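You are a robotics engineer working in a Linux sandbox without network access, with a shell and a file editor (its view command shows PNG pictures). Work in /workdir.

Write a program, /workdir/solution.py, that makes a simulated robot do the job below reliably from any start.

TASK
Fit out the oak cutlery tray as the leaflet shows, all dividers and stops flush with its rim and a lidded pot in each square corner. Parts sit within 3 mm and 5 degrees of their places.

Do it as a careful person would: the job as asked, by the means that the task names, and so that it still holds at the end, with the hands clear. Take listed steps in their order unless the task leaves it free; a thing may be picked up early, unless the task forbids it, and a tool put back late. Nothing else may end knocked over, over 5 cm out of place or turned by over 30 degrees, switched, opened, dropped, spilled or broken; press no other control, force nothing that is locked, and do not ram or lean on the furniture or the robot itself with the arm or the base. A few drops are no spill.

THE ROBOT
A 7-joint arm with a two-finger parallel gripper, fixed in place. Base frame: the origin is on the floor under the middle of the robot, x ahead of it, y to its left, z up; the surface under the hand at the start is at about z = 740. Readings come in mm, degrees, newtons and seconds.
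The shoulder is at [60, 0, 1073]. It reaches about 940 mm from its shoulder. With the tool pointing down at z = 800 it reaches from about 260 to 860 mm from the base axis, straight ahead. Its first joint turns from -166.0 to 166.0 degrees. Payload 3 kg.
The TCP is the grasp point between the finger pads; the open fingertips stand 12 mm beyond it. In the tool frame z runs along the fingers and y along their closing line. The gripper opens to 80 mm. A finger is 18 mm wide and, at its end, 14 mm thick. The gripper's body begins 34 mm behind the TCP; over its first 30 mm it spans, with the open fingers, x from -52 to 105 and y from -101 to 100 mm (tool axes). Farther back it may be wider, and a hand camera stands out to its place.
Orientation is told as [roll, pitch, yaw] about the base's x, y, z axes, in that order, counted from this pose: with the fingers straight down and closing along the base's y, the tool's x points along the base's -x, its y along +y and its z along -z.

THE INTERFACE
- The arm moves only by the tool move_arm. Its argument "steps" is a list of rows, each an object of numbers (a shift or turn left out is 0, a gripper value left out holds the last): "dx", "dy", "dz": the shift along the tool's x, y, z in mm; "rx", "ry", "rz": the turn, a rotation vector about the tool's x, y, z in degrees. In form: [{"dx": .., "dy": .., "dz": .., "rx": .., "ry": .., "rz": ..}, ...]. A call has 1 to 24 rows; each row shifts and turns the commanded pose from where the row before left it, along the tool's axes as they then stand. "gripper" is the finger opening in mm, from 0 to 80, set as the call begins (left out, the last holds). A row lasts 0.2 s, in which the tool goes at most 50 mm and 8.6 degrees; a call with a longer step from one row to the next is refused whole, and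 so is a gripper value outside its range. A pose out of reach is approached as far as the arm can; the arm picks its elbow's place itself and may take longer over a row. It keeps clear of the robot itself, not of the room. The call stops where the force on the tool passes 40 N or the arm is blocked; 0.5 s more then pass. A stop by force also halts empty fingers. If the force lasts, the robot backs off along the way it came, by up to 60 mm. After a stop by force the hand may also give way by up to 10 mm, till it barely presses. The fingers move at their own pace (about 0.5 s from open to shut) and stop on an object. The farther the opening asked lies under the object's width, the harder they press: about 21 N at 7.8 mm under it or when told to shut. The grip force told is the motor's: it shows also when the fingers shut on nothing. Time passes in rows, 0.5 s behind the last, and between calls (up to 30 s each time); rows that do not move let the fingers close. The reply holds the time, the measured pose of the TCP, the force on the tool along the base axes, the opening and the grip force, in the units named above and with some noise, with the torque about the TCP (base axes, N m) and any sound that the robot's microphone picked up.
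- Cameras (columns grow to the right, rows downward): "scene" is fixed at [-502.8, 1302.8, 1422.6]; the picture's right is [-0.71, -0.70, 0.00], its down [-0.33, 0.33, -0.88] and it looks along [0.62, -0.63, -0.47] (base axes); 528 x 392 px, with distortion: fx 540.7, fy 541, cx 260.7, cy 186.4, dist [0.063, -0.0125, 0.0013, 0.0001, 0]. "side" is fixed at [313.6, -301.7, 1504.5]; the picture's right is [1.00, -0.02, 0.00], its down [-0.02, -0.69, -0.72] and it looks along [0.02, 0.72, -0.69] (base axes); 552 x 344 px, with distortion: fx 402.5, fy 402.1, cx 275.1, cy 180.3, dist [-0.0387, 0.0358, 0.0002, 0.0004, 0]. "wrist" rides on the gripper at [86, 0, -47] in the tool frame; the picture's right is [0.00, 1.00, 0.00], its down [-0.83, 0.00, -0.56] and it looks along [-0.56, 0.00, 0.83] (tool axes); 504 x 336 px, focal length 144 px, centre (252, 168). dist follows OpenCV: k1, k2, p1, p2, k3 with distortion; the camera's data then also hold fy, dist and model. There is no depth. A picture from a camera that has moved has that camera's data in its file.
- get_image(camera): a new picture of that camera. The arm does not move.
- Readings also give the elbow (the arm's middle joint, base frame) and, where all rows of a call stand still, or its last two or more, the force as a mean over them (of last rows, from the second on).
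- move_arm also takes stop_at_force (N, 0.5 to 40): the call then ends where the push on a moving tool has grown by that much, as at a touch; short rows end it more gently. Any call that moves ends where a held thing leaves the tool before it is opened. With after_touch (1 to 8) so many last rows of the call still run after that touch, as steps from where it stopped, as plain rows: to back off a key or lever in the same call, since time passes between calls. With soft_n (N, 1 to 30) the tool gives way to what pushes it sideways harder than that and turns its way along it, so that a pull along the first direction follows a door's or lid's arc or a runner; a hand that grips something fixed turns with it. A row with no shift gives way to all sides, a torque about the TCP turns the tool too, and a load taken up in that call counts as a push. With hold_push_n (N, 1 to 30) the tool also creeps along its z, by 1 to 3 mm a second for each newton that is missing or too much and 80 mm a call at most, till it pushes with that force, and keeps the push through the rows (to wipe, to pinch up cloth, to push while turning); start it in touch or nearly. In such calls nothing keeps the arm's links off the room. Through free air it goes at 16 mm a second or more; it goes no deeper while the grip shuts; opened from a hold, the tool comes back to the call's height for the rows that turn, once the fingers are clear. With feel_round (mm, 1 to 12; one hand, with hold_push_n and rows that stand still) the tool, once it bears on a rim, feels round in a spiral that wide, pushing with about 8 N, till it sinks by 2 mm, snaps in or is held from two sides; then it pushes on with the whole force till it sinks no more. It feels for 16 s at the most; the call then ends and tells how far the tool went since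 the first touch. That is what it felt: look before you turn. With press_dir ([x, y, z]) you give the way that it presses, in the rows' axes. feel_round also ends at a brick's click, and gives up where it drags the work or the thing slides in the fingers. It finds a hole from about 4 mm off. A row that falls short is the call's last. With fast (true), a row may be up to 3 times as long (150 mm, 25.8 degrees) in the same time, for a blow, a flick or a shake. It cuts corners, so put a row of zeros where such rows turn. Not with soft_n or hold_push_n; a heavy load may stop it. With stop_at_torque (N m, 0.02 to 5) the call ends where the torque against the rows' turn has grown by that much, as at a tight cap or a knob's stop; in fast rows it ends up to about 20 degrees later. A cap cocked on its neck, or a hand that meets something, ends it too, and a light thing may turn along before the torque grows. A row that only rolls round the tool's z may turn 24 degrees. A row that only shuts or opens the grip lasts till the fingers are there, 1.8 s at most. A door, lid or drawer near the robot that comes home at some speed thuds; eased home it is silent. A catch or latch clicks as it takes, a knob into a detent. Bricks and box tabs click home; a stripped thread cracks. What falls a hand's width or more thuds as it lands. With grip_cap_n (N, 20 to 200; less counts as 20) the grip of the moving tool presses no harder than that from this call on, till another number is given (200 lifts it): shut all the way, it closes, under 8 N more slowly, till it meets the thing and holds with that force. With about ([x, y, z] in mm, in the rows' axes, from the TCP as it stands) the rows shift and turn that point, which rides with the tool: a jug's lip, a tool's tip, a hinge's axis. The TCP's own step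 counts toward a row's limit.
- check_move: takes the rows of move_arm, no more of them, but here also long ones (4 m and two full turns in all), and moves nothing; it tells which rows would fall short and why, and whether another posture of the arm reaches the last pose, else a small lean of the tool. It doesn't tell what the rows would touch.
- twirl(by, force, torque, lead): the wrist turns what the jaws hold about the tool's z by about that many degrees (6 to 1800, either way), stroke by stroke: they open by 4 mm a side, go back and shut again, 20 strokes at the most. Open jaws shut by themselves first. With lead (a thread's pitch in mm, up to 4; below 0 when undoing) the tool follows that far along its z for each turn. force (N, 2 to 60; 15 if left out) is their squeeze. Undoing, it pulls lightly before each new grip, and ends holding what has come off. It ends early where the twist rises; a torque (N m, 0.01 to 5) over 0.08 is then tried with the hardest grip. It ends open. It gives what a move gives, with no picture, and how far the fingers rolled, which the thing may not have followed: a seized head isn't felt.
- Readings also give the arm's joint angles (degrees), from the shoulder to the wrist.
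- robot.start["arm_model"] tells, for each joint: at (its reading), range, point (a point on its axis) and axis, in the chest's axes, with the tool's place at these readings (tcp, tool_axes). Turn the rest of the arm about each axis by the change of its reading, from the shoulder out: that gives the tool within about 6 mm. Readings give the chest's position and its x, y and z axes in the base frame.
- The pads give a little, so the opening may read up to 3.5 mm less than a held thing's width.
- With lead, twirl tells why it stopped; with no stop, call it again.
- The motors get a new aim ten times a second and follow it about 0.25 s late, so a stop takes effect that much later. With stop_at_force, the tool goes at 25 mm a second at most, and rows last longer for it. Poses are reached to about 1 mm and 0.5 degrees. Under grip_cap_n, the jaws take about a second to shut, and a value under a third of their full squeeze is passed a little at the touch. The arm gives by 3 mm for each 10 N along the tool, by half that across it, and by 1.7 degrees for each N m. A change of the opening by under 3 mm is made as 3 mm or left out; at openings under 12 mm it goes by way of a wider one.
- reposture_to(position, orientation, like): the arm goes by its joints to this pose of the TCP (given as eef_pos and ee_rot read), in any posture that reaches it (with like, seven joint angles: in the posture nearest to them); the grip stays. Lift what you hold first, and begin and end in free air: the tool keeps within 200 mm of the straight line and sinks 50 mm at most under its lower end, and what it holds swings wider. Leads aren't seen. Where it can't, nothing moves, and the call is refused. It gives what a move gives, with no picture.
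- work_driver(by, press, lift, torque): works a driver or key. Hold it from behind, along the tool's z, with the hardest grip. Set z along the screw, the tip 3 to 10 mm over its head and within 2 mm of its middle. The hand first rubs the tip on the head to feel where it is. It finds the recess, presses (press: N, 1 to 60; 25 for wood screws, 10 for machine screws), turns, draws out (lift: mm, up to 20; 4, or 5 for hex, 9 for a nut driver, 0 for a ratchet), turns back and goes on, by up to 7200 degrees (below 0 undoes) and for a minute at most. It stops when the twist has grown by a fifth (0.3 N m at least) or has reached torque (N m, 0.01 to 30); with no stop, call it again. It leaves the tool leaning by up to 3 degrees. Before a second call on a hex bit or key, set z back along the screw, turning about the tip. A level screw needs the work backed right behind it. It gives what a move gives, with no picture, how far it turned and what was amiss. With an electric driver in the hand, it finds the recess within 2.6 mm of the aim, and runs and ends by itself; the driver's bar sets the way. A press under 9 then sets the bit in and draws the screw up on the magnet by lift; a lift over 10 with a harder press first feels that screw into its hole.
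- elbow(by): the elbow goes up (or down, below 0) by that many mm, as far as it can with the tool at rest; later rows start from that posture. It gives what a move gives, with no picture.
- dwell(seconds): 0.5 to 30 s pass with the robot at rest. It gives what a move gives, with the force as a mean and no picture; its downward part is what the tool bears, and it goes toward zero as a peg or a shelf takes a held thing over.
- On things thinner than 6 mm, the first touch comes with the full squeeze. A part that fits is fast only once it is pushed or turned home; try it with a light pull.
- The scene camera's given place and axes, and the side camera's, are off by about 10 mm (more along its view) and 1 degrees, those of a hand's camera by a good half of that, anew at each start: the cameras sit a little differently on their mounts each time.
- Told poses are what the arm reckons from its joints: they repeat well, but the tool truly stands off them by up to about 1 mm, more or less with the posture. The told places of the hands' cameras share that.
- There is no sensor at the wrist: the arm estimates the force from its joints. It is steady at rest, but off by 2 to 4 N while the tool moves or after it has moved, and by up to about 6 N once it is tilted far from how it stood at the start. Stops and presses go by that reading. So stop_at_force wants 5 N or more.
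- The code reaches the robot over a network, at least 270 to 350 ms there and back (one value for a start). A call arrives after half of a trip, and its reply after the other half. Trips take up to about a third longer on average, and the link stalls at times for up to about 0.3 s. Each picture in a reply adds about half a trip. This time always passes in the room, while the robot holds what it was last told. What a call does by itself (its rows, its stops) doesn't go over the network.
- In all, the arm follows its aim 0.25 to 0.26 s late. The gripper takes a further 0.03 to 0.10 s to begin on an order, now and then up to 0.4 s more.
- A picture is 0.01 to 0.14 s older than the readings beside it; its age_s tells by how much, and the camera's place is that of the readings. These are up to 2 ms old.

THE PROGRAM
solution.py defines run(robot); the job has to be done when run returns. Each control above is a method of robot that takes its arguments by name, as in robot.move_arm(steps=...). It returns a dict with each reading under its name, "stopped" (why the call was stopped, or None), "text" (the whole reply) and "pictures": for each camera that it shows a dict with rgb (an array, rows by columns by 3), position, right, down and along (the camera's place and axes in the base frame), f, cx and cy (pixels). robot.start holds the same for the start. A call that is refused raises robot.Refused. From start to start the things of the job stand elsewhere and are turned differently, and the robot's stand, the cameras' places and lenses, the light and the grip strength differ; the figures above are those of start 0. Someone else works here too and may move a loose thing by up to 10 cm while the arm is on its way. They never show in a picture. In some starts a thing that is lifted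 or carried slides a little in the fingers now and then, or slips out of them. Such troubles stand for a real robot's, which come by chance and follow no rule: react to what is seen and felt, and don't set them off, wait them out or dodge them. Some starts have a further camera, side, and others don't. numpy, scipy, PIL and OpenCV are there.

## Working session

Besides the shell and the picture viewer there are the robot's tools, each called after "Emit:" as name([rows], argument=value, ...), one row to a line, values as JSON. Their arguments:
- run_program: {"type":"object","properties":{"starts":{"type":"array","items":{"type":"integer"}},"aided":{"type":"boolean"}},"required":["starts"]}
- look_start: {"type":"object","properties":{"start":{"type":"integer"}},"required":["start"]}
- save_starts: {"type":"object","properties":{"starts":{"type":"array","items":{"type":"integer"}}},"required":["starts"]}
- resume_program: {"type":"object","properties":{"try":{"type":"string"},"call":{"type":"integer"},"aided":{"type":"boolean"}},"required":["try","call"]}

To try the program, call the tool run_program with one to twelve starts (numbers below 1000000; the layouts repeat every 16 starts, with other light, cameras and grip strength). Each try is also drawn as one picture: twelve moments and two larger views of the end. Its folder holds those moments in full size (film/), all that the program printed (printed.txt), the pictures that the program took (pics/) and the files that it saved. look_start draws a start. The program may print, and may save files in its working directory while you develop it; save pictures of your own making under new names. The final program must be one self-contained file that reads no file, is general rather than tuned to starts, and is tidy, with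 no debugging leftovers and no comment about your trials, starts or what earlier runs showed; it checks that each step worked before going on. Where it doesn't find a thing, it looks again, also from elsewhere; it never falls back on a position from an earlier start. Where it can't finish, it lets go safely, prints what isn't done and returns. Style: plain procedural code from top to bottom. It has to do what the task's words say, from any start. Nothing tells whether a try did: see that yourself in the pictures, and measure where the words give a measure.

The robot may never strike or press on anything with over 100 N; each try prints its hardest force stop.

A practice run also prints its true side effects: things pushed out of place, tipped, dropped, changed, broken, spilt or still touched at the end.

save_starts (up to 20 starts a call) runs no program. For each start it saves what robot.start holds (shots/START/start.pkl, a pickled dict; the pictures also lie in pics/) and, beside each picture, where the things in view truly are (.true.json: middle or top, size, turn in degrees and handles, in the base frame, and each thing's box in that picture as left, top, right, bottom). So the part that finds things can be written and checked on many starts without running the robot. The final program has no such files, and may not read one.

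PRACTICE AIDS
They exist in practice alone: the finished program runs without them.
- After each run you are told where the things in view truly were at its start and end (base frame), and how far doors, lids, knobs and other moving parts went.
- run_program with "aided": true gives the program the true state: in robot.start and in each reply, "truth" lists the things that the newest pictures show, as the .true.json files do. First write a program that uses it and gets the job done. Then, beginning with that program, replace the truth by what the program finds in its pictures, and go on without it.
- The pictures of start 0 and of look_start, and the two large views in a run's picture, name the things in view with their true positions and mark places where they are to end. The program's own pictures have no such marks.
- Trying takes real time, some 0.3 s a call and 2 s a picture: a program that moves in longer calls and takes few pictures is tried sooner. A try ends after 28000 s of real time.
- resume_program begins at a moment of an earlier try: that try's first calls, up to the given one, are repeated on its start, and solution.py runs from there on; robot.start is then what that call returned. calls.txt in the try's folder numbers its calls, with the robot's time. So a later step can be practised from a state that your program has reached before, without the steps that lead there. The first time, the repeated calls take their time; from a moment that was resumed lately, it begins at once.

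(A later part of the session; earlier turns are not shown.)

View /workdir/dev/m_scene0.png

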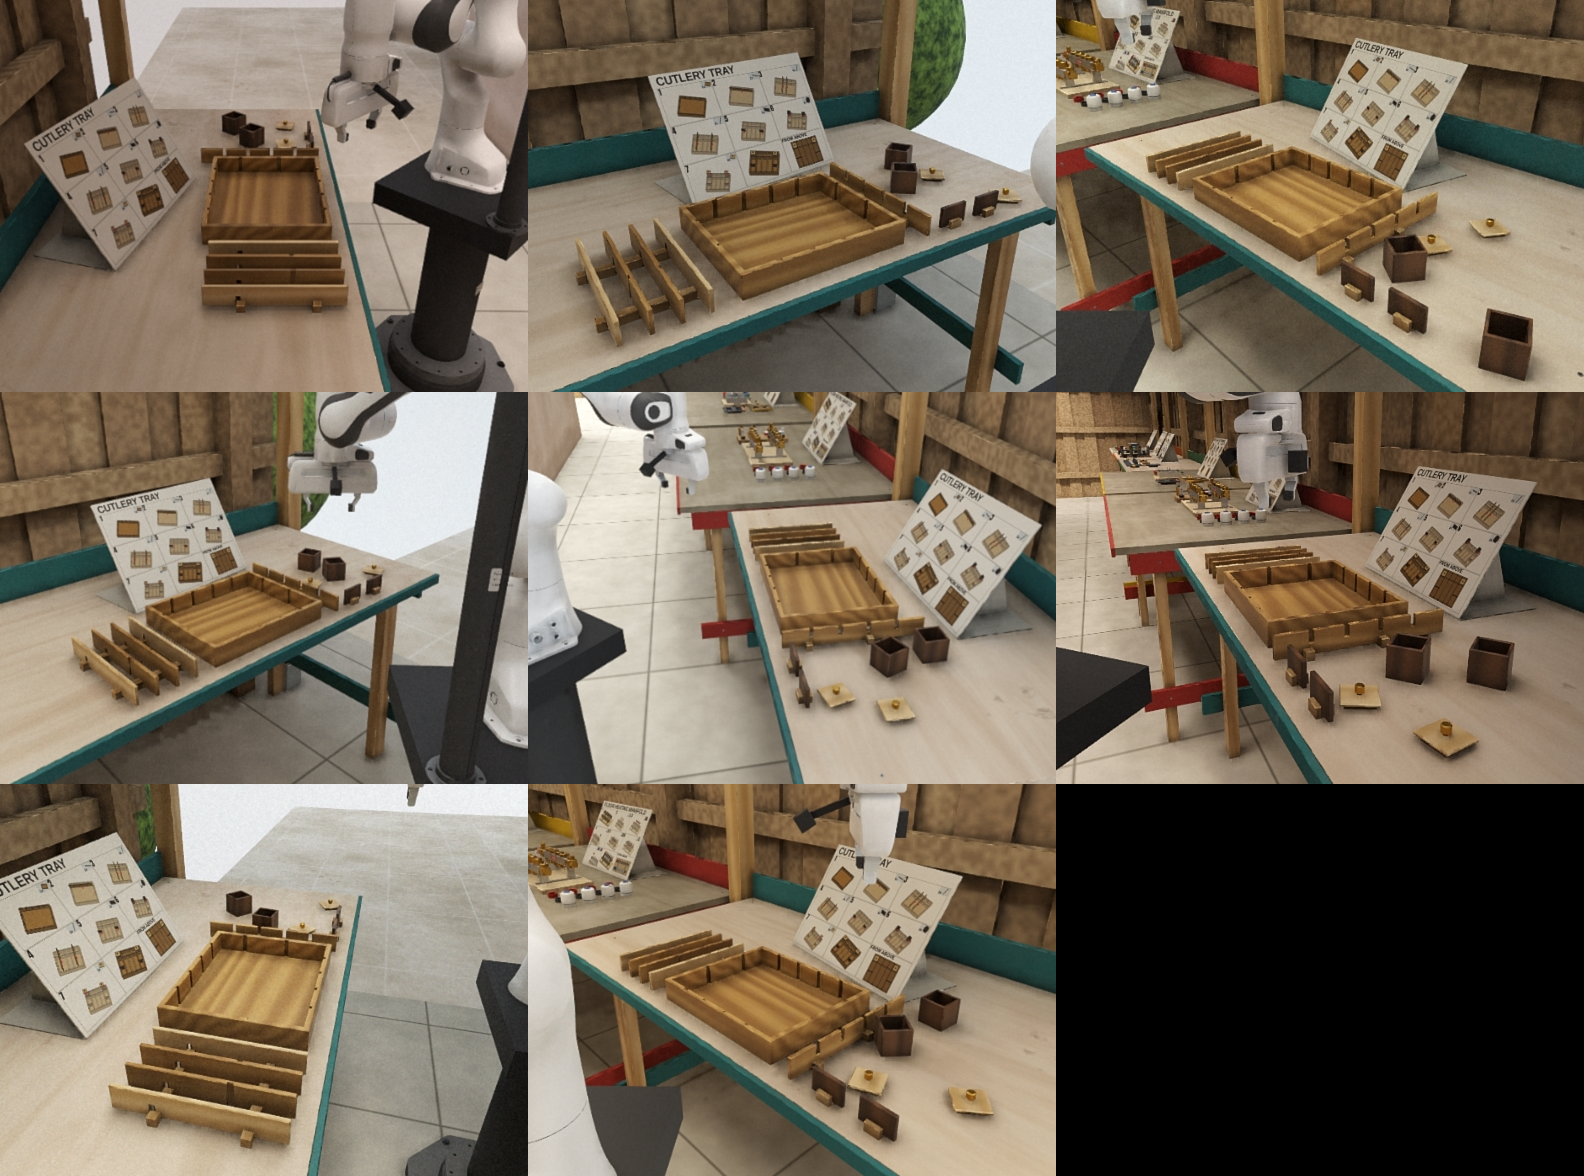

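View /workdir/dev/m_side0.png

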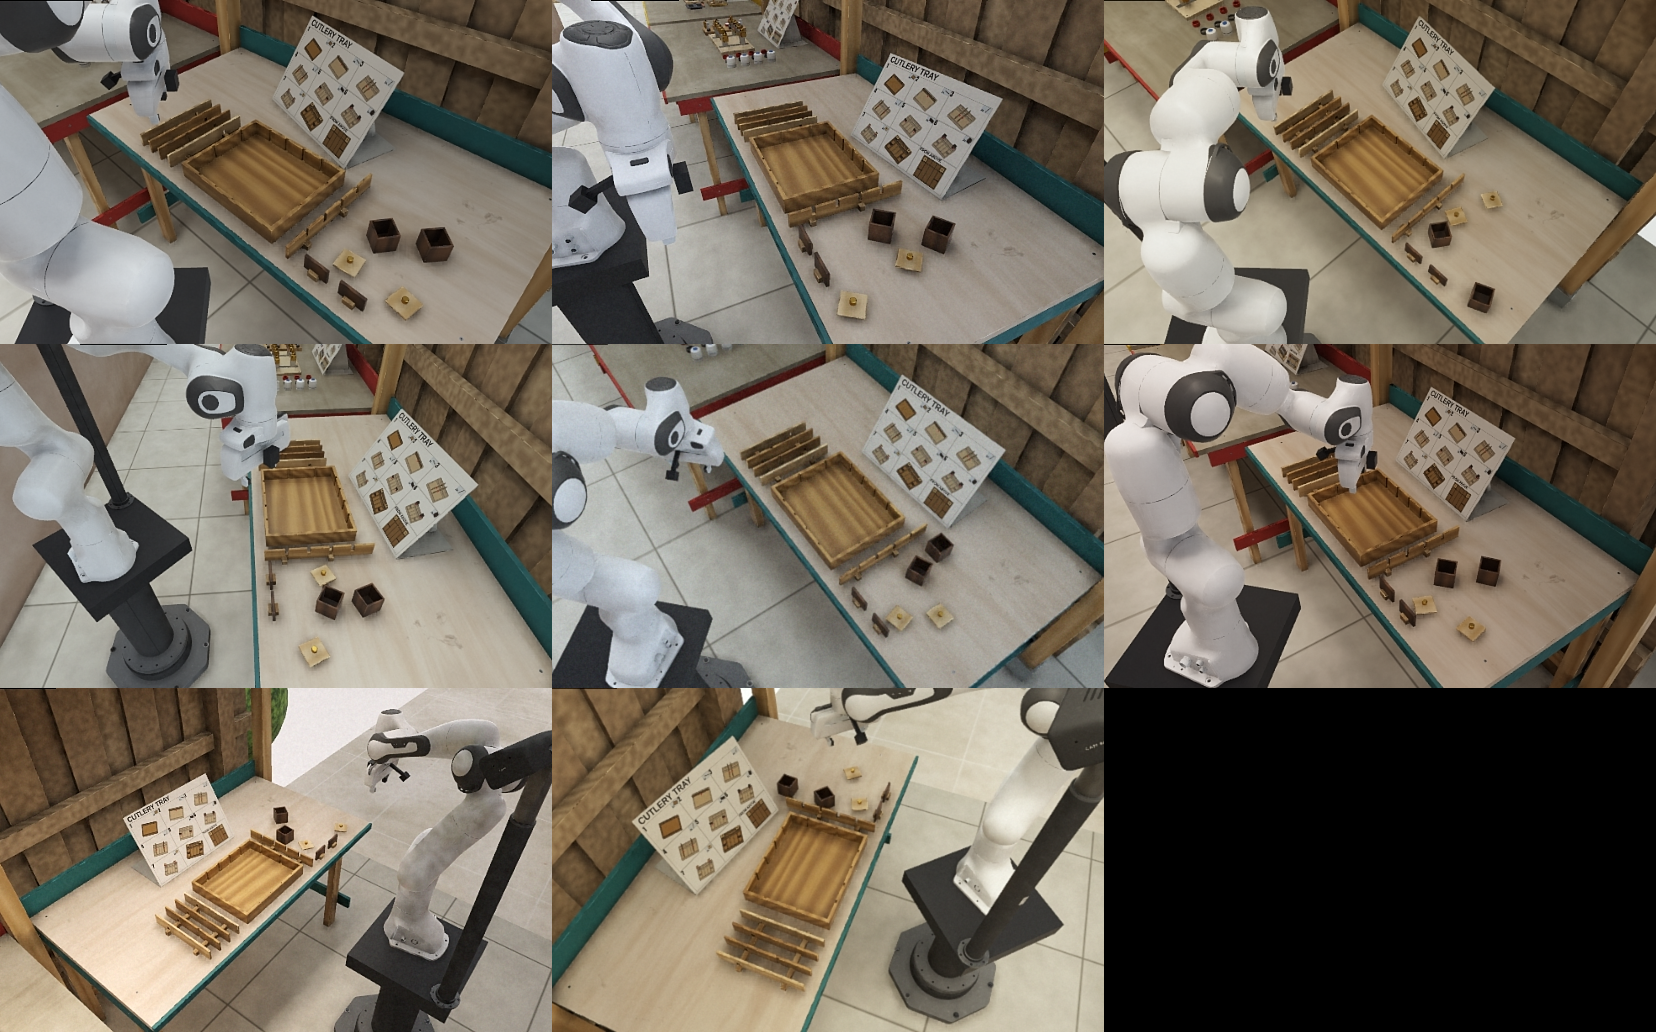

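```bash
cd /workdir; cat > dev/tab.py <<'E'
import json,glob,pickle,numpy as np
for s in range(16):
    d=pickle.load(open(f'shots/{s}/start.pkl','rb'))
    th={}
    for f in glob.glob(f'shots/{s}/pics/*.true.json'):
        for t in json.load(open(f))['things']:
            th[(t['name'],tuple(t['centre']))]=t
    tr=[t for t in th.values() if 'tray' in t['name']]
    cr=[t for t in th.values() if 'cross' in t['name']][0]
    if tr: tr=tr[0]
    else:
        a=np.radians(cr['yaw']-90)
        tr=dict(centre=list(np.array(cr['centre'][:2])-np.array([[np.cos(a),-np.sin(a)],[np.sin(a),np.cos(a)]])@[226,16]),size=None,yaw=cr['yaw']-90)
    print('=====',s,d['eef_pos'],d['ee_rot'],len(d['pictures']), 'tray',np.round(tr['centre']),tr['size'],tr['yaw'],'f',d['pictures']['wrist']['f'])
    a=np.radians(tr['yaw']);R=np.array([[np.cos(a),np.sin(a)],[-np.sin(a),np.cos(a)]])
    print('   base loc',(R@(-np.array(tr['centre'][:2]))).round())
    o={}
    for k in sorted(th):
        t=th[k]
        l=R@(np.array(t['centre'][:2])-tr['centre'][:2])
        o.setdefault(t['name'],[]).append(f"({l[0]:.0f},{l[1]:.0f},{t['yaw']-tr['yaw']:.0f}° r{np.hypot(t['centre'][0]-60,t['centre'][1]):.0f})")
        o[t['name']+'s']=str(t['size'])+str(t['foot_top_z'])
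    for k in o:
        if k[-1]!='s' and 'tray' not in k: print('  ',k,*o[k],o[k+'s'] if s<2 or 1 else '')
E
python3 dev/tab.py
```

```text
===== 0 [57.2, 472.9, 1003.1] [0.0, 0.0, 0.0] 3 tray [286. 499. 765.] [342.0, 282.0, 50.0] -45.0 f 143.6
   base loc [ 151. -555.]
   cross divider (226,16,90° r530) [329.0, 8.0, 44.0][744.0, 788.0]
   housed divider (-317,-13,0° r714) (-271,-13,0° r681) [8.0, 269.0, 44.0][744.0, 788.0]
   lane stop (301,-135,0° r393) (395,-135,0° r428) [65.0, 8.0, 44.0][744.0, 788.0]
   plain divider (-364,-13,0° r748) (-224,-13,0° r651) [8.0, 269.0, 44.0][744.0, 788.0]
   pot lid (338,-62,8° r473) (479,-65,171° r531) [56.0, 56.0, 26.0][740.0, 766.0]
   walnut pot (356,40,52° r576) (455,98,139° r664) [56.0, 56.0, 56.0][740.0, 796.0]
===== 1 [262.8, -311.5, 989.3] [0.0, 0.0, 0.0] 3 tray [655.  51.] None -90.0 f 143.6
   base loc [  51. -655.]
   cross divider (226,16,90° r636) [329.0, 8.0, 44.0][744.0, 788.0]
   housed divider (-271,-13,0° r665) (-317,-13,0° r689) [8.0, 269.0, 44.0][744.0, 788.0]
   lane stop (396,-135,0° r575) (301,-135,0° r524) [65.0, 8.0, 44.0][744.0, 788.0]
   plain divider (-224,-13,0° r644) (-364,-13,0° r715) [8.0, 269.0, 44.0][744.0, 788.0]
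   pot lid (491,-110,55° r655) (441,60,230° r762) [56.0, 56.0, 26.0][740.0, 766.0]
   walnut pot (338,49,50° r705) (418,155,34° r835) [56.0, 56.0, 56.0][740.0, 796.0]
===== 2 [87.7, 539.4, 1094.5] [-0.1, -0.2, 0.4] 3 tray [357. 569. 765.] [342.0, 282.0, 50.0] -45.0 f 143.6
   base loc [ 150. -655.]
   cross divider (226,16,90° r629) [329.0, 8.0, 44.0][744.0, 788.0]
   housed divider (-318,-13,0° r788) (-272,-13,0° r758) [8.0, 269.0, 44.0][744.0, 788.0]
   lane stop (300,-134,0° r490) (395,-135,0° r519) [65.0, 8.0, 44.0][744.0, 788.0]
   plain divider (-365,-13,0° r819) (-225,-13,0° r730) [8.0, 269.0, 44.0][744.0, 788.0]
   pot lid (300,59,152° r680) (339,190,-123° r815) [56.0, 56.0, 26.0][740.0, 766.0]
   walnut pot (312,-35,146° r590) (523,-98,24° r611) [56.0, 56.0, 56.0][740.0, 796.0]
===== 3 [376.6, 337.4, 1035.4] [0.0, 0.0, 0.0] 3 tray [357. 569. 765.] [342.0, 282.0, 50.0] -45.0 f 143.6
   base loc [ 150. -655.]
   cross divider (226,16,90° r629) [329.0, 8.0, 44.0][744.0, 788.0]
   housed divider (-318,-13,0° r788) (-272,-13,0° r758) [8.0, 269.0, 44.0][744.0, 788.0]
   lane stop (300,-134,0° r490) (395,-135,0° r519) [65.0, 8.0, 44.0][744.0, 788.0]
   plain divider (-365,-13,0° r819) (-225,-13,0° r730) [8.0, 269.0, 44.0][744.0, 788.0]
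   pot lid (298,15,22° r636) (515,-46,22° r652) [56.0, 56.0, 26.0][740.0, 766.0]
   walnut pot (397,13,-33° r658) (399,113,-71° r754) [56.0, 56.0, 56.0][740.0, 796.0]
===== 4 [471.9, -30.6, 985.5] [0.0, 0.1, -0.1] 3 tray [ 569. -427.] None -135.0 f 143.6
   base loc [ 101. -705.]
   cross divider (226,16,90° r699) [329.0, 8.0, 44.0][744.0, 788.0]
   housed divider (-271,-13,0° r728) (-317,-12,0° r751) [8.0, 269.0, 44.0][744.0, 788.0]
   lane stop (396,-135,0° r626) (300,-135,0° r580) [65.0, 8.0, 44.0][744.0, 788.0]
   plain divider (-224,-12,0° r708) (-364,-12,0° r775) [8.0, 269.0, 44.0][744.0, 788.0]
   pot lid (405,-74,14° r683) (464,24,1° r797) [56.0, 56.0, 26.0][740.0, 766.0]
   walnut pot (330,61,293° r772) (305,163,180° r861) [56.0, 56.0, 56.0][740.0, 796.0]
===== 5 [282.7, 444.3, 990.5] [0.0, 0.0, 0.0] 3 tray [286. 569. 765.] [342.0, 282.0, 50.0] -45.0 f 143.6
   base loc [ 200. -605.]
   cross divider (226,16,90° r579) [329.0, 8.0, 44.0][744.0, 788.0]
   housed divider (-318,-13,0° r785) (-272,-13,0° r752) [8.0, 269.0, 44.0][744.0, 788.0]
   lane stop (300,-134,0° r432) (395,-135,0° r454) [65.0, 8.0, 44.0][744.0, 788.0]
   plain divider (-365,-13,0° r819) (-225,-13,0° r721) [8.0, 269.0, 44.0][744.0, 788.0]
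   pot lid (388,-74,-24° r509) (514,-21,11° r606) [56.0, 56.0, 26.0][740.0, 766.0]
   walnut pot (342,34,133° r604) (403,140,220° r720) [56.0, 56.0, 56.0][740.0, 796.0]
===== 6 [378.9, -303.4, 1074.4] [0.0, 0.0, 0.0] 3 tray [655. 151.] None -90.0 f 143.6
   base loc [ 151. -655.]
   cross divider (226,16,90° r616) [329.0, 8.0, 44.0][744.0, 788.0]
   housed divider (-271,-13,0° r719) (-317,-13,0° r747) [8.0, 269.0, 44.0][744.0, 788.0]
   lane stop (396,-135,0° r521) (301,-135,0° r484) [65.0, 8.0, 44.0][744.0, 788.0]
   plain divider (-224,-13,0° r692) (-364,-13,0° r777) [8.0, 269.0, 44.0][744.0, 788.0]
   pot lid (523,-99,117° r620) (325,-47,-34° r575) [56.0, 56.0, 26.0][740.0, 766.0]
   walnut pot (304,51,263° r664) (411,158,142° r797) [56.0, 56.0, 56.0][740.0, 796.0]
===== 7 [452.2, 300.9, 1087.6] [0.0, 0.0, 0.0] 3 tray [286. 499. 765.] [342.0, 282.0, 50.0] -45.0 f 143.6
   base loc [ 151. -555.]
   cross divider (226,16,90° r530) [329.0, 8.0, 44.0][744.0, 788.0]
   housed divider (-317,-13,0° r714) (-271,-13,0° r681) [8.0, 269.0, 44.0][744.0, 788.0]
   lane stop (301,-135,0° r393) (395,-135,0° r428) [65.0, 8.0, 44.0][744.0, 788.0]
   plain divider (-364,-13,0° r748) (-224,-13,0° r651) [8.0, 269.0, 44.0][744.0, 788.0]
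   pot lid (322,-60,204° r470) (460,17,39° r593) [56.0, 56.0, 26.0][740.0, 766.0]
   walnut pot (286,59,50° r580) (293,206,85° r726) [56.0, 56.0, 56.0][740.0, 796.0]
===== 8 [12.9, 532.4, 1070.7] [0.0, 0.0, 0.0] 3 tray [322. 463. 765.] [342.0, 282.0, 50.0] -45.0 f 143.6
   base loc [ 100. -555.]
   cross divider (225,16,90° r535) [329.0, 8.0, 44.0][744.0, 788.0]
   housed divider (-319,-13,0° r680) (-272,-13,0° r649) [8.0, 269.0, 44.0][744.0, 788.0]
   lane stop (299,-135,0° r409) (395,-135,0° r455) [65.0, 8.0, 44.0][744.0, 788.0]
   plain divider (-366,-13,0° r712) (-226,-13,0° r620) [8.0, 269.0, 44.0][744.0, 788.0]
   pot lid (392,-66,-2° r511) (480,-21,-74° r597) [56.0, 56.0, 26.0][740.0, 766.0]
   walnut pot (312,-35,93° r507) (436,151,28° r726) [56.0, 56.0, 56.0][740.0, 796.0]
===== 9 [473.2, 22.2, 999.0] [0.0, 0.0, 0.0] 3 tray [321. 393.] None -45.0 f 143.6
   base loc [  51. -505.]
   cross divider (226,16,90° r497) [329.0, 8.0, 44.0][744.0, 788.0]
   housed divider (-317,-14,0° r609) (-270,-14,0° r578) [8.0, 269.0, 44.0][744.0, 788.0]
   lane stop (301,-135,0° r387) (396,-135,0° r446) [65.0, 8.0, 44.0][744.0, 788.0]
   plain divider (-364,-14,0° r641) (-224,-14,0° r550) [8.0, 269.0, 44.0][744.0, 788.0]
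   pot lid (317,-60,168° r461) (290,139,107° r633) [56.0, 56.0, 26.0][740.0, 766.0]
   walnut pot (339,32,222° r552) (510,-99,200° r553) [56.0, 56.0, 56.0][740.0, 796.0]
===== 10 [397.6, 373.2, 1055.6] [0.0, 0.0, 0.0] 3 tray [505. 150. 765.] [342.0, 282.0, 50.0] -90.0 f 143.6
   base loc [ 150. -505.]
   cross divider (225,16,90° r467) [329.0, 8.0, 44.0][744.0, 788.0]
   housed divider (-272,-13,0° r604) (-318,-13,0° r637) [8.0, 269.0, 44.0][744.0, 788.0]
   lane stop (395,-135,0° r395) (300,-135,0° r344) [65.0, 8.0, 44.0][744.0, 788.0]
   plain divider (-225,-13,0° r572) (-365,-13,0° r672) [8.0, 269.0, 44.0][744.0, 788.0]
   pot lid (307,-63,72° r413) (443,81,152° r602) [56.0, 56.0, 26.0][740.0, 766.0]
   walnut pot (499,-77,180° r507) (336,100,-51° r576) [56.0, 56.0, 56.0][740.0, 796.0]
===== 11 [358.5, -249.7, 1020.6] [0.0, 0.0, 0.0] 3 tray [555.  50. 765.] [342.0, 282.0, 50.0] -90.0 f 143.6
   base loc [  50. -555.]
   cross divider (225,16,90° r540) [329.0, 8.0, 44.0][744.0, 788.0]
   housed divider (-272,-13,0° r580) (-318,-13,0° r606) [8.0, 269.0, 44.0][744.0, 788.0]
   lane stop (395,-135,0° r499) (300,-135,0° r438) [65.0, 8.0, 44.0][744.0, 788.0]
   plain divider (-225,-13,0° r555) (-365,-13,0° r636) [8.0, 269.0, 44.0][744.0, 788.0]
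   pot lid (310,11,201° r569) (420,123,-31° r720) [56.0, 56.0, 26.0][740.0, 766.0]
   walnut pot (526,12,55° r695) (300,111,-18° r656) [56.0, 56.0, 56.0][740.0, 796.0]
===== 12 [100.0, 399.4, 994.5] [0.0, 0.0, 0.0] 3 tray [357. 569. 765.] [342.0, 282.0, 50.0] -45.0 f 143.6
   base loc [ 150. -655.]
   cross divider (226,16,90° r629) [329.0, 8.0, 44.0][744.0, 788.0]
   housed divider (-318,-13,0° r788) (-272,-13,0° r758) [8.0, 269.0, 44.0][744.0, 788.0]
   lane stop (300,-134,0° r490) (395,-135,0° r519) [65.0, 8.0, 44.0][744.0, 788.0]
   plain divider (-365,-13,0° r819) (-225,-13,0° r730) [8.0, 269.0, 44.0][744.0, 788.0]
   pot lid (307,85,139° r707) (400,10,200° r656) [56.0, 56.0, 26.0][740.0, 766.0]
   walnut pot (465,-75,76° r603) (479,119,-15° r785) [56.0, 56.0, 56.0][740.0, 796.0]
===== 13 [362.4, 426.3, 1016.1] [0.0, 0.0, 0.1] 3 tray [322. 463. 765.] [342.0, 282.0, 50.0] -45.0 f 143.6
   base loc [ 100. -555.]
   cross divider (225,16,90° r535) [329.0, 8.0, 44.0][744.0, 788.0]
   housed divider (-319,-13,0° r680) (-272,-13,0° r649) [8.0, 269.0, 44.0][744.0, 788.0]
   lane stop (299,-135,0° r409) (395,-135,0° r455) [65.0, 8.0, 44.0][744.0, 788.0]
   leaflet (-69,296,4° r836) [420.0, 193.0, 265.0][740.0, 1005.0]
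   plain divider (-366,-13,0° r712) (-226,-13,0° r620) [8.0, 269.0, 44.0][744.0, 788.0]
   pot lid (305,-74,57° r469) (265,254,97° r776) [56.0, 56.0, 26.0][740.0, 766.0]
   walnut pot (414,-56,-105° r531) (469,90,202° r685) [56.0, 56.0, 56.0][740.0, 796.0]
===== 14 [334.1, 449.4, 1083.3] [0.0, 0.0, 0.0] 3 tray [392. 534. 765.] [342.0, 282.0, 50.0] -45.0 f 143.6
   base loc [ 100. -655.]
   cross divider (226,16,90° r634) [329.0, 8.0, 44.0][744.0, 788.0]
   housed divider (-318,-13,0° r756) (-272,-13,0° r729) [8.0, 269.0, 44.0][744.0, 788.0]
   lane stop (301,-135,0° r503) (395,-135,0° r540) [65.0, 8.0, 44.0][744.0, 788.0]
   plain divider (-365,-13,0° r786) (-225,-13,0° r703) [8.0, 269.0, 44.0][744.0, 788.0]
   pot lid (289,-32,-96° r599) (438,16,-10° r694) [56.0, 56.0, 26.0][740.0, 766.0]
   walnut pot (323,87,217° r722) (522,-1,-82° r719) [56.0, 56.0, 56.0][740.0, 796.0]
===== 15 [90.2, 410.3, 1043.7] [0.1, -0.1, 0.2] 3 tray [322. 463. 765.] [342.0, 282.0, 50.0] -45.0 f 143.6
   base loc [ 100. -555.]
   cross divider (225,16,90° r535) [329.0, 8.0, 44.0][744.0, 788.0]
   housed divider (-319,-13,0° r680) (-272,-13,0° r649) [8.0, 269.0, 44.0][744.0, 788.0]
   lane stop (299,-135,0° r409) (395,-135,0° r455) [65.0, 8.0, 44.0][744.0, 788.0]
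   plain divider (-366,-13,0° r712) (-226,-13,0° r620) [8.0, 269.0, 44.0][744.0, 788.0]
   pot lid (480,-70,-26° r557) (247,255,91° r775) [56.0, 56.0, 26.0][740.0, 766.0]
   walnut pot (452,54,-71° r646) (470,146,-121° r735) [56.0, 56.0, 56.0][740.0, 796.0]
```

View /workdir/dev/m_scene1.png

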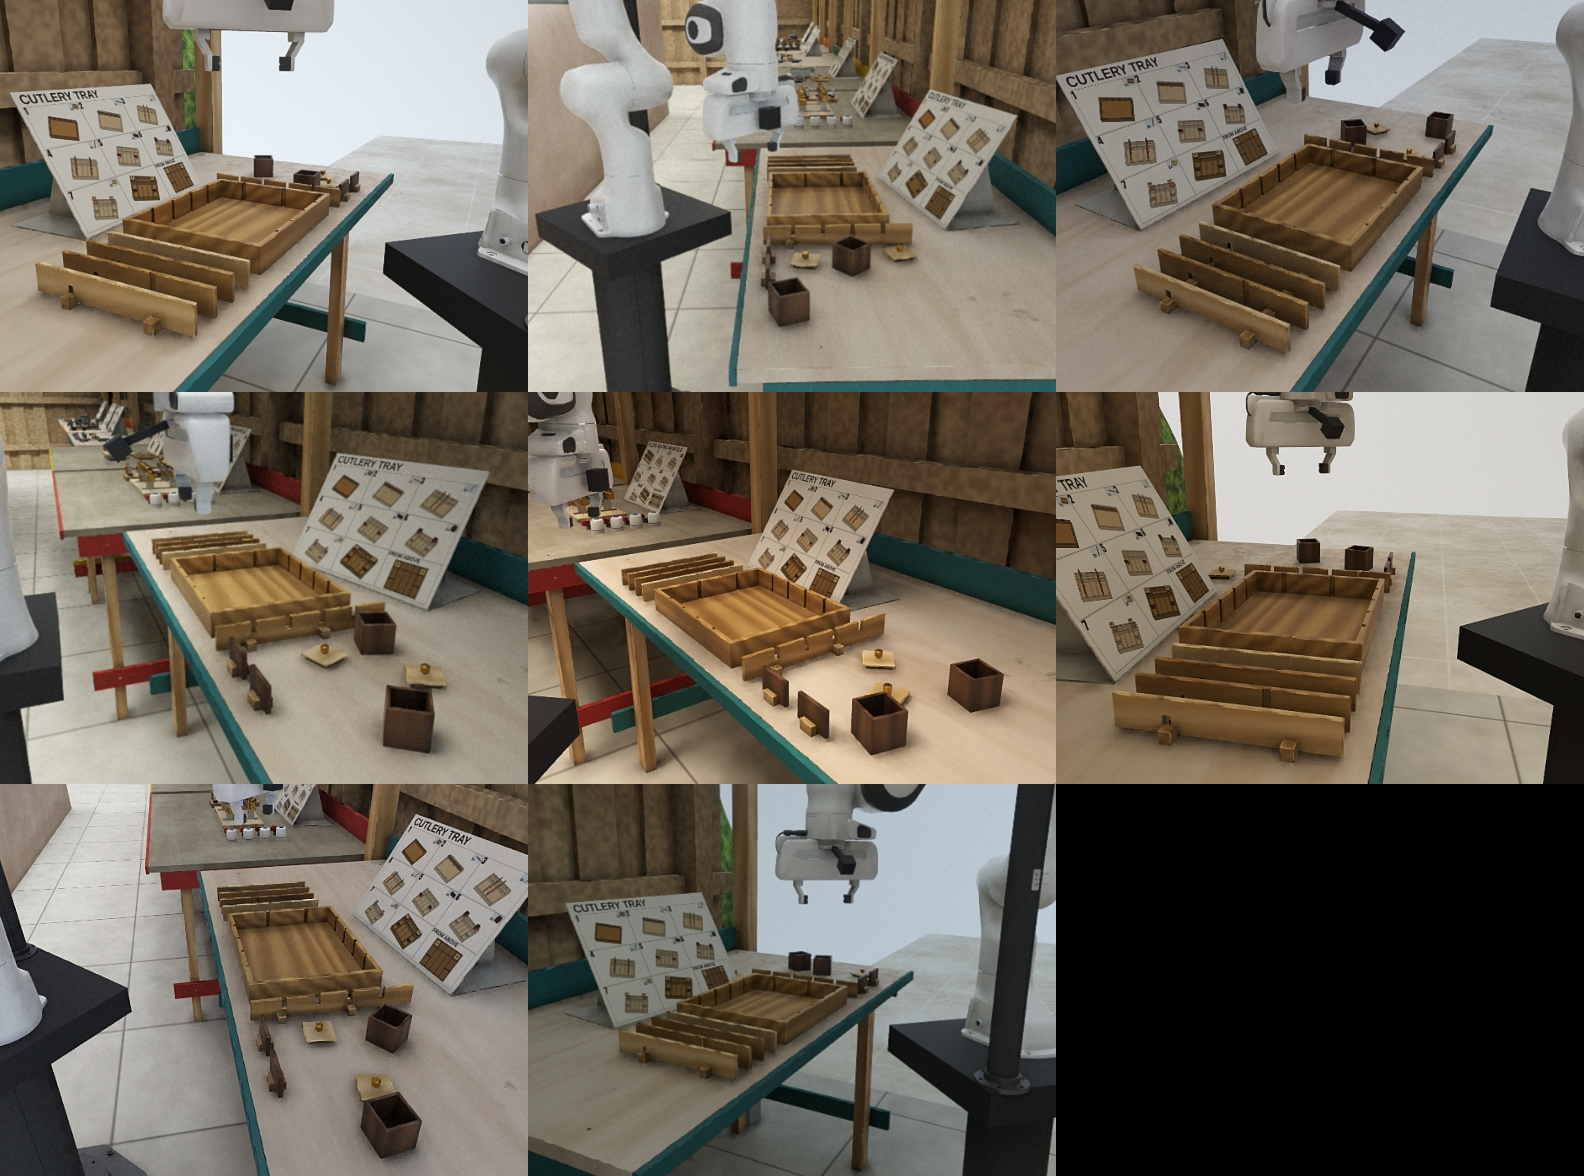

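```bash
cd /workdir; cat > dev/head.py <<'E'
import numpy as np, cv2, pickle, time, os
from scipy.spatial.transform import Rotation as Rot
R0=np.diag([-1.,1,-1])
def rot_of(r): return Rot.from_euler('xyz',r['ee_rot'],degrees=True).as_matrix()@R0
def Rz(a): return Rot.from_euler('z',a,degrees=True).as_matrix()
def Ry(a): return Rot.from_euler('y',a,degrees=True).as_matrix()
def Rx(a): return Rot.from_euler('x',a,degrees=True).as_matrix()
S={}
def rows_to(p0,R0_,p1,R1,step=45,turn=8):
    rv=Rot.from_matrix(R0_.T@R1).as_rotvec()
    n=int(max(1,np.ceil(np.linalg.norm(p1-p0)/step),np.ceil(np.degrees(np.linalg.norm(rv))/turn)))
    rows=[];R=R0_
    for i in range(n):
        d=R.T@((p1-p0)/n); r=np.degrees(rv)/n
        rows.append(dict(dx=d[0],dy=d[1],dz=d[2],rx=r[0],ry=r[1],rz=r[2]))
        R=R@Rot.from_rotvec(rv/n).as_matrix()
    return [{k:float(v) for k,v in r.items()} for r in rows]
def go(robot,p,R,**kw):
    r=S['r']; p=np.array(p,float)
    rows=rows_to(np.array(r['eef_pos']),rot_of(r),p,R)
    for i in range(0,len(rows),24):
        r=robot.move_arm(steps=rows[i:i+24],**kw)
    S['r']=r
    print('go',p.round(1),'->',r['eef_pos'],r['ee_rot'],'err',(np.array(r['eef_pos'])-p).round(2),np.degrees(Rot.from_matrix(rot_of(r)@R.T).as_rotvec()).round(2),r['stopped'],r['time'],list(r.get('pictures',{})),r['joint angles'])
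    return r
CAM=np.array([86.,0,-47])
def cam_go(robot,c,R,**kw):
    return go(robot,np.array(c)-R@CAM,R,**kw)
E
cat dev/head.py > solution.py; cat >> solution.py <<'E'
def run(robot):
    S['r']=robot.start
    print(os.getcwd(), os.listdir('.'), os.path.exists('/workdir/dev/head.py'))
    print([m for m in dir(robot) if m[0]!='_'])
    T=np.array([505,150,740.]); Rt=Rz(-90)
    R=Ry(-20)@R0
    along=R@np.array([-.56,0,.828]); up=-(R@np.array([-.828,0,-.56])); right=R@np.array([0,1,0.])
    L=np.array([505+296-20,219,880.])
    r=cam_go(robot,L-along*280,R)
    print(r['text'])
    r=robot.get_image(camera='wrist'); print(r.keys(), r['text'])
    for u in (90,0,-80):
        for v in (130,0,-130):
            cam_go(robot,L-along*160+up*u+right*v,R)
            robot.get_image(camera='wrist')
    cam_go(robot,L-along*280,R)
E
```

```text
(no output)
```

Emit:
run_program(starts=[10], aided=true)

```text
start 10: the program ran to its end; ended at 27 s after 21 calls; force stops 0; side effects: none; picture: runs/003_start10/film.png
truly, at the start (base frame, mm): cross divider middle [521.0, -75.0, 766.0], turned 0.0 degrees; housed divider middle [492.0, 468.0, 766.0], turned -90.0 degrees; plain divider middle [492.0, 375.0, 766.0], turned -90.0 degrees; plain divider middle [492.0, 515.0, 766.0], turned -90.0 degrees; housed divider middle [492.0, 422.0, 766.0], turned -90.0 degrees; lane stop middle [370.0, -150.0, 766.0], turned -90.0 degrees; walnut pot middle [605.0, -186.0, 768.0], turned -141.0 degrees; pot lid middle [442.0, -157.0, 753.0], turned -18.0 degrees; lane stop middle [370.0, -245.0, 766.0], turned -90.0 degrees; walnut pot middle [428.0, -349.0, 768.0], turned 90.0 degrees; pot lid middle [586.0, -293.0, 753.0], turned 62.0 degrees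; oak cutlery tray middle [505.0, 150.0, 765.0], turned -90.0 degrees
truly, at the end (base frame, mm): cross divider middle [521.0, -75.0, 766.0], turned 0.0 degrees; housed divider middle [492.0, 468.0, 766.0], turned -90.0 degrees; plain divider middle [492.0, 375.0, 766.0], turned -90.0 degrees; plain divider middle [492.0, 515.0, 766.0], turned -90.0 degrees; housed divider middle [492.0, 422.0, 766.0], turned -90.0 degrees; lane stop middle [370.0, -150.0, 766.0], turned -90.0 degrees; walnut pot middle [605.0, -186.0, 768.0], turned -141.0 degrees; pot lid middle [442.0, -157.0, 753.0], turned -18.0 degrees; lane stop middle [370.0, -245.0, 766.0], turned -90.0 degrees; walnut pot middle [428.0, -349.0, 768.0], turned 90.0 degrees; pot lid middle [586.0, -293.0, 753.0], turned 62.0 degrees; leaflet middle [839.0, 181.0, 873.0], turned -93.0 degrees; oak cutlery tray middle [505.0, 150.0, 765.0], turned -90.0 degrees
/workdir/runs/003_start10 ['.link', 'solution.py', 'printed.txt', 'pics'] True
['Refused', 'start']
go [ 651.3  219.  1029.5] -> [651.4, 219.9, 1030.7] [-0.1, -20.0, 0.1] err [0.15 0.9  1.22] [-0.09 -0.    0.07] None 2.9 [] [31.4, 8.9, -10.4, 119.6, -10.2, 33.4, 28.9]
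time: 2.9
eef_pos: [651.4, 219.9, 1030.7]
ee_rot: [-0.1, -20.0, 0.1]
ft_force: [-0.2, -0.1, -1.4]
ft_torque: [0.07, 0.16, 0.0]
gripper_width: 79.9
gripper_force: 0.1
joint angles: [31.4, 8.9, -10.4, 119.6, -10.2, 33.4, 28.9]
elbow: [177.9, 55.0, 1373.2]
joints allow a turn about the tool's z of: [90.0, -240.0]
chest position: [0.1, -0.1, 1073.1]
chest axes: [[1.0, 0.0, 0.0], [0.0, 1.0, 0.0], [0.0, 0.0, 1.0]]
dict_keys(['stopped', 'text', 'taken', 'truth', 'pictures']) taken
go [695.6 349.  886.2] -> [696.0, 349.2, 886.0] [-0.1, -20.0, -0.1] err [ 0.41  0.2  -0.25] [-0.09  0.   -0.13] None 5.3 [] [38.6, 37.2, -10.0, 99.3, -9.6, 27.0, 39.4]
go [695.6 219.  886.2] -> [695.5, 217.9, 885.9] [0.2, -20.1, 0.1] err [-0.09 -1.1  -0.35] [ 0.19 -0.1   0.17] None 8.3 [] [27.5, 29.1, -8.7, 114.2, -8.1, 18.2, 27.8]
go [695.6  89.  886.2] -> [694.6, 89.2, 886.2] [0.1, -19.9, -0.1] err [-0.99  0.2  -0.05] [ 0.09  0.1  -0.07] None 10.2 [] [12.3, 24.7, -4.4, 121.7, -4.0, 14.0, 12.5]
go [748.4 349.  959.1] -> [748.7, 348.5, 958.5] [-0.2, -19.7, -0.2] err [ 0.32 -0.5  -0.59] [-0.19  0.3  -0.27] None 13.1 [] [33.4, 38.4, -6.6, 84.9, -8.6, 40.0, 34.9]
go [748.4 219.  959.1] -> [748.9, 219.6, 958.9] [0.4, -20.4, 0.2] err [ 0.52  0.6  -0.19] [ 0.38 -0.4   0.34] None 15.0 [] [23.6, 29.0, -5.9, 101.4, -6.3, 30.4, 23.5]
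go [748.4  89.  959.1] -> [747.6, 88.4, 960.4] [0.0, -20.1, 0.3] err [-0.78 -0.6   1.31] [ 0.  -0.1  0.3] None 16.9 [] [11.9, 24.1, -4.7, 109.2, -1.7, 26.9, 9.1]
go [ 795.3  349.  1023.8] -> [797.9, 348.9, 1020.9] [-0.5, -19.7, -0.2] err [ 2.6  -0.1  -2.95] [-0.47  0.3  -0.37] None 19.9 [] [29.9, 44.8, -4.7, 64.6, -7.5, 53.6, 30.9]
go [ 795.3  219.  1023.8] -> [794.9, 219.7, 1023.5] [0.4, -20.2, 0.0] err [-0.4   0.7  -0.35] [ 0.38 -0.2   0.14] None 21.9 [] [20.9, 32.2, -4.3, 85.9, -5.0, 42.7, 20.7]
go [ 795.3   89.  1023.8] -> [795.7, 89.0, 1024.8] [0.1, -19.8, 0.1] err [ 0.4  -0.    0.95] [0.09 0.2  0.13] None 23.9 [] [10.7, 27.0, -4.1, 94.1, -0.8, 39.3, 7.8]
go [ 651.3  219.  1029.5] -> [651.6, 218.9, 1028.7] [-0.2, -20.3, -0.2] err [ 0.35 -0.1  -0.78] [-0.19 -0.3  -0.27] None 26.6 [] [24.6, 8.9, -3.6, 119.7, -12.8, 33.1, 31.1]
```

```bash
cd /workdir; ls runs/003_start10 runs/003_start10/pics; cat runs/003_start10/calls.txt | head
```

```text
runs/003_start10:
calls.txt
film
film.png
pics
printed.txt
solution.py

runs/003_start10/pics:
000_scene.json
000_scene.png
000_side.json
000_side.png
000_wrist.json
000_wrist.png
002_wrist.json
002_wrist.png
005_wrist.json
005_wrist.png
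007_wrist.json
007_wrist.png
009_wrist.json
009_wrist.png
012_wrist.json
012_wrist.png
014_wrist.json
014_wrist.png
017_wrist.json
017_wrist.png
019_wrist.json
019_wrist.png
021_wrist.json
021_wrist.png
024_wrist.json
024_wrist.png
1 2.9 s move_arm
2 3.3 s get_image
3 5.3 s move_arm
4 5.7 s get_image
5 8.3 s move_arm
6 8.6 s get_image
7 10.2 s move_arm
8 10.6 s get_image
9 13.1 s move_arm
10 13.4 s get_image
```

```bash
cd /workdir; python3 -c "
from PIL import Image
import glob
fs=sorted(glob.glob('runs/003_start10/pics/*wrist.png'))[1:]
im=Image.open(fs[0]);im.resize((1512,1008),Image.LANCZOS).save('dev/a.png')
M=Image.new('RGB',(504*3,336*3))
for i,f in enumerate(fs[1:]): M.paste(Image.open(f),((i%3)*504,(i//3)*336))
M.save('dev/b.png')
"
```

```text
(no output)
```

View /workdir/dev/a.png

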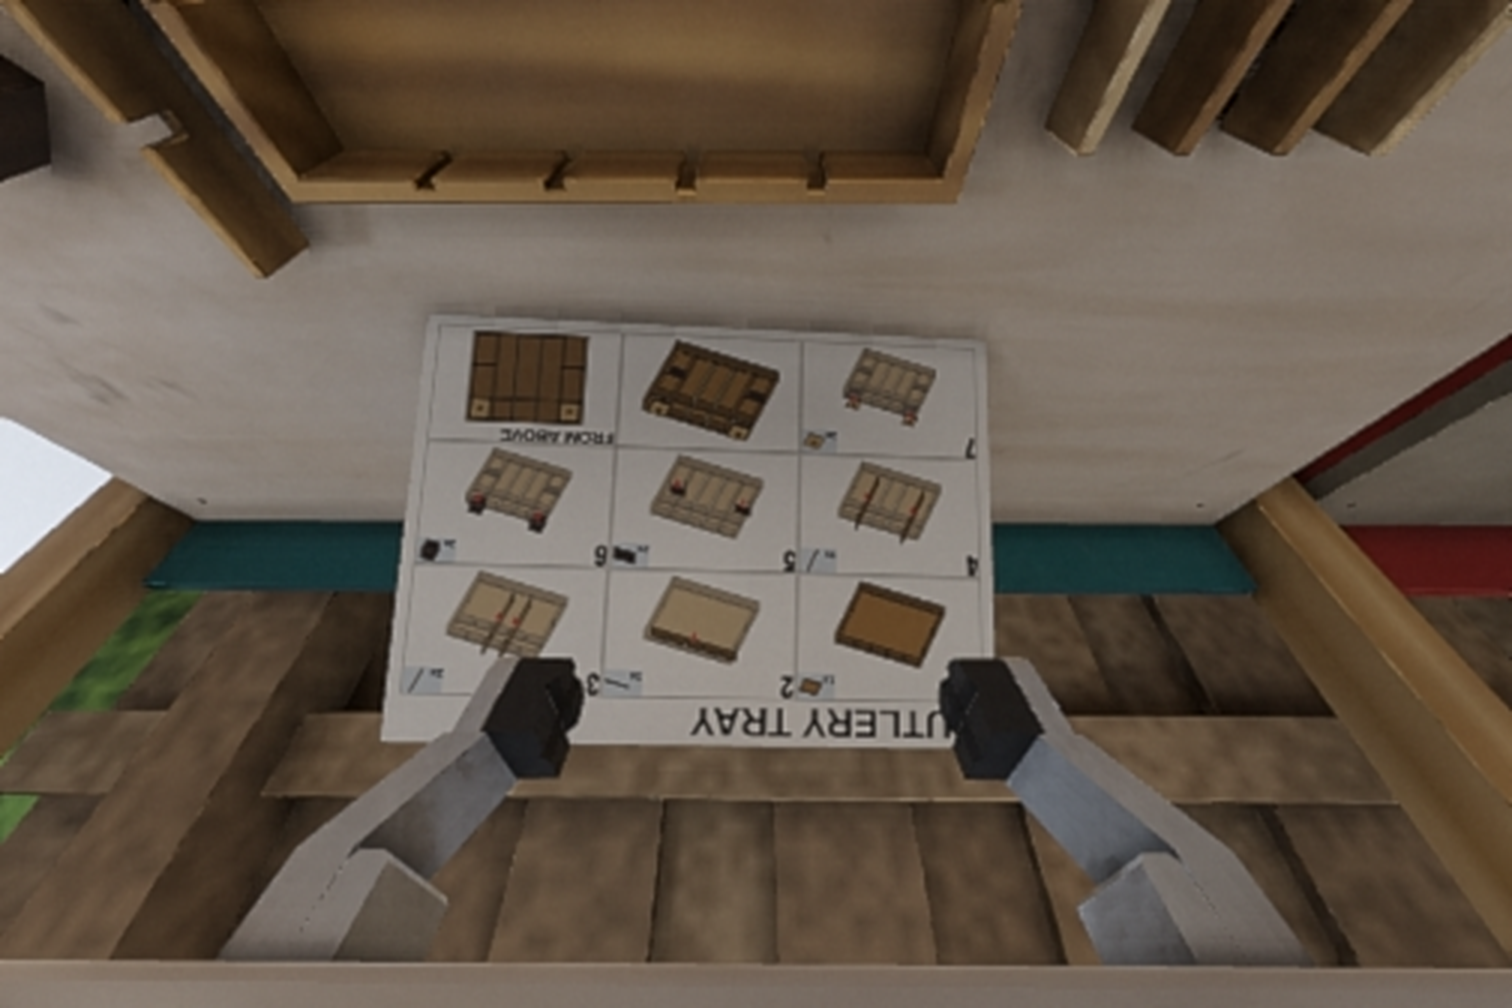

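View /workdir/dev/b.png

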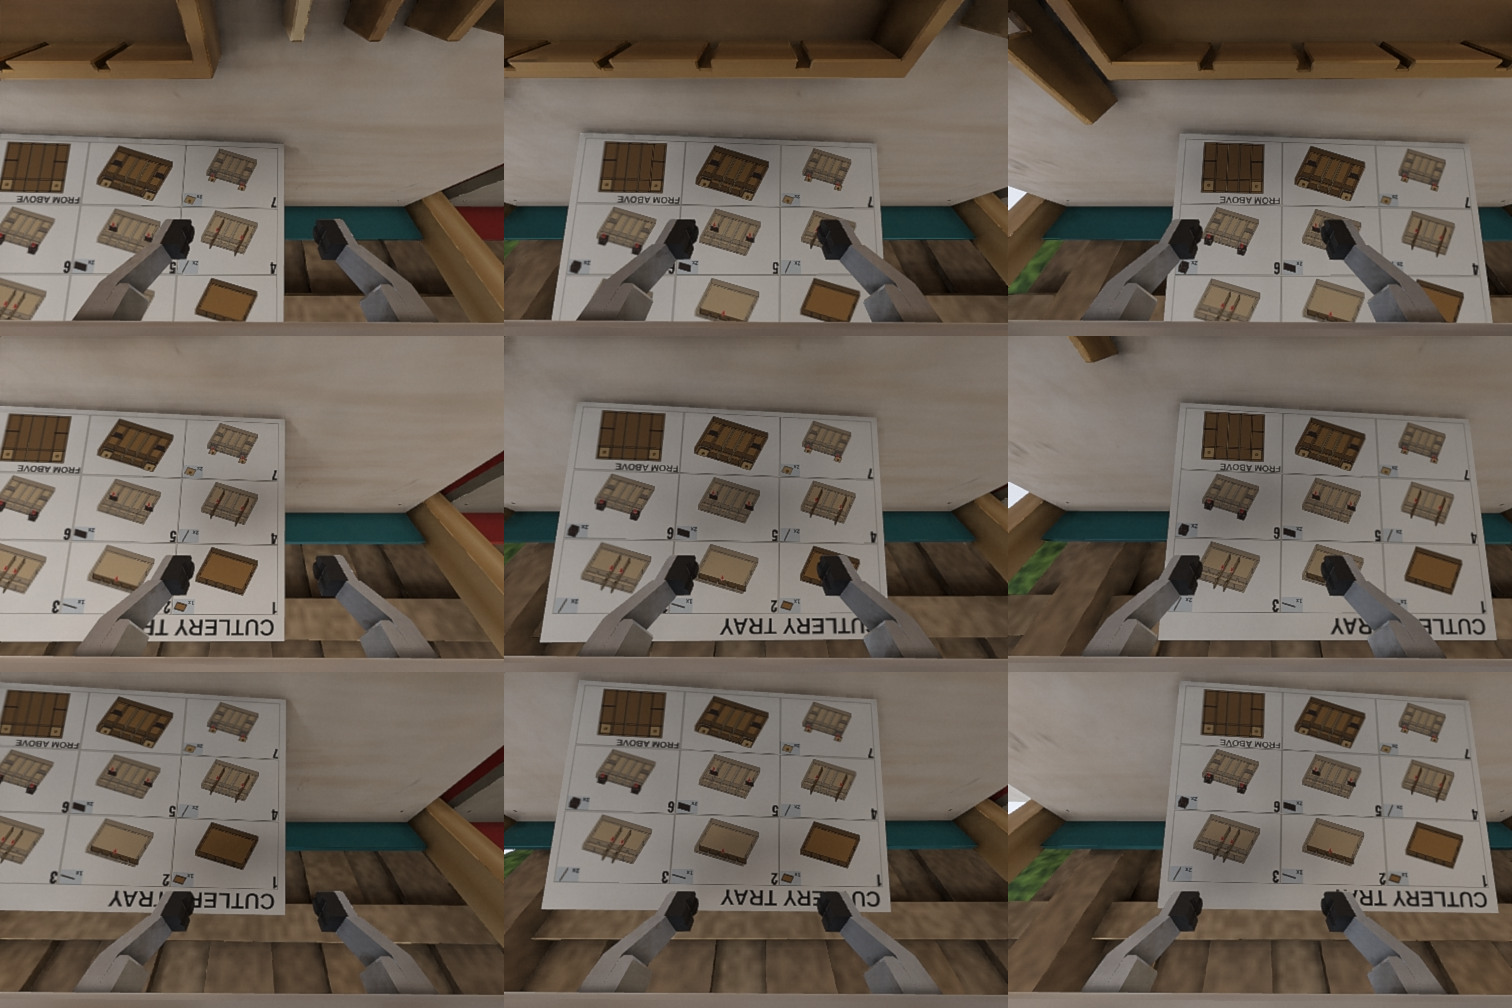

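```bash
cd /workdir; python3 -c "
from PIL import Image
import glob
fs=sorted(glob.glob('runs/003_start10/pics/*wrist.png'))[1:]
im=Image.open(fs[8]).crop((55,0,395,250)).rotate(180);im.resize((1700,1250),Image.BICUBIC).save('dev/a.png')
"
```

```text
(no output)
```

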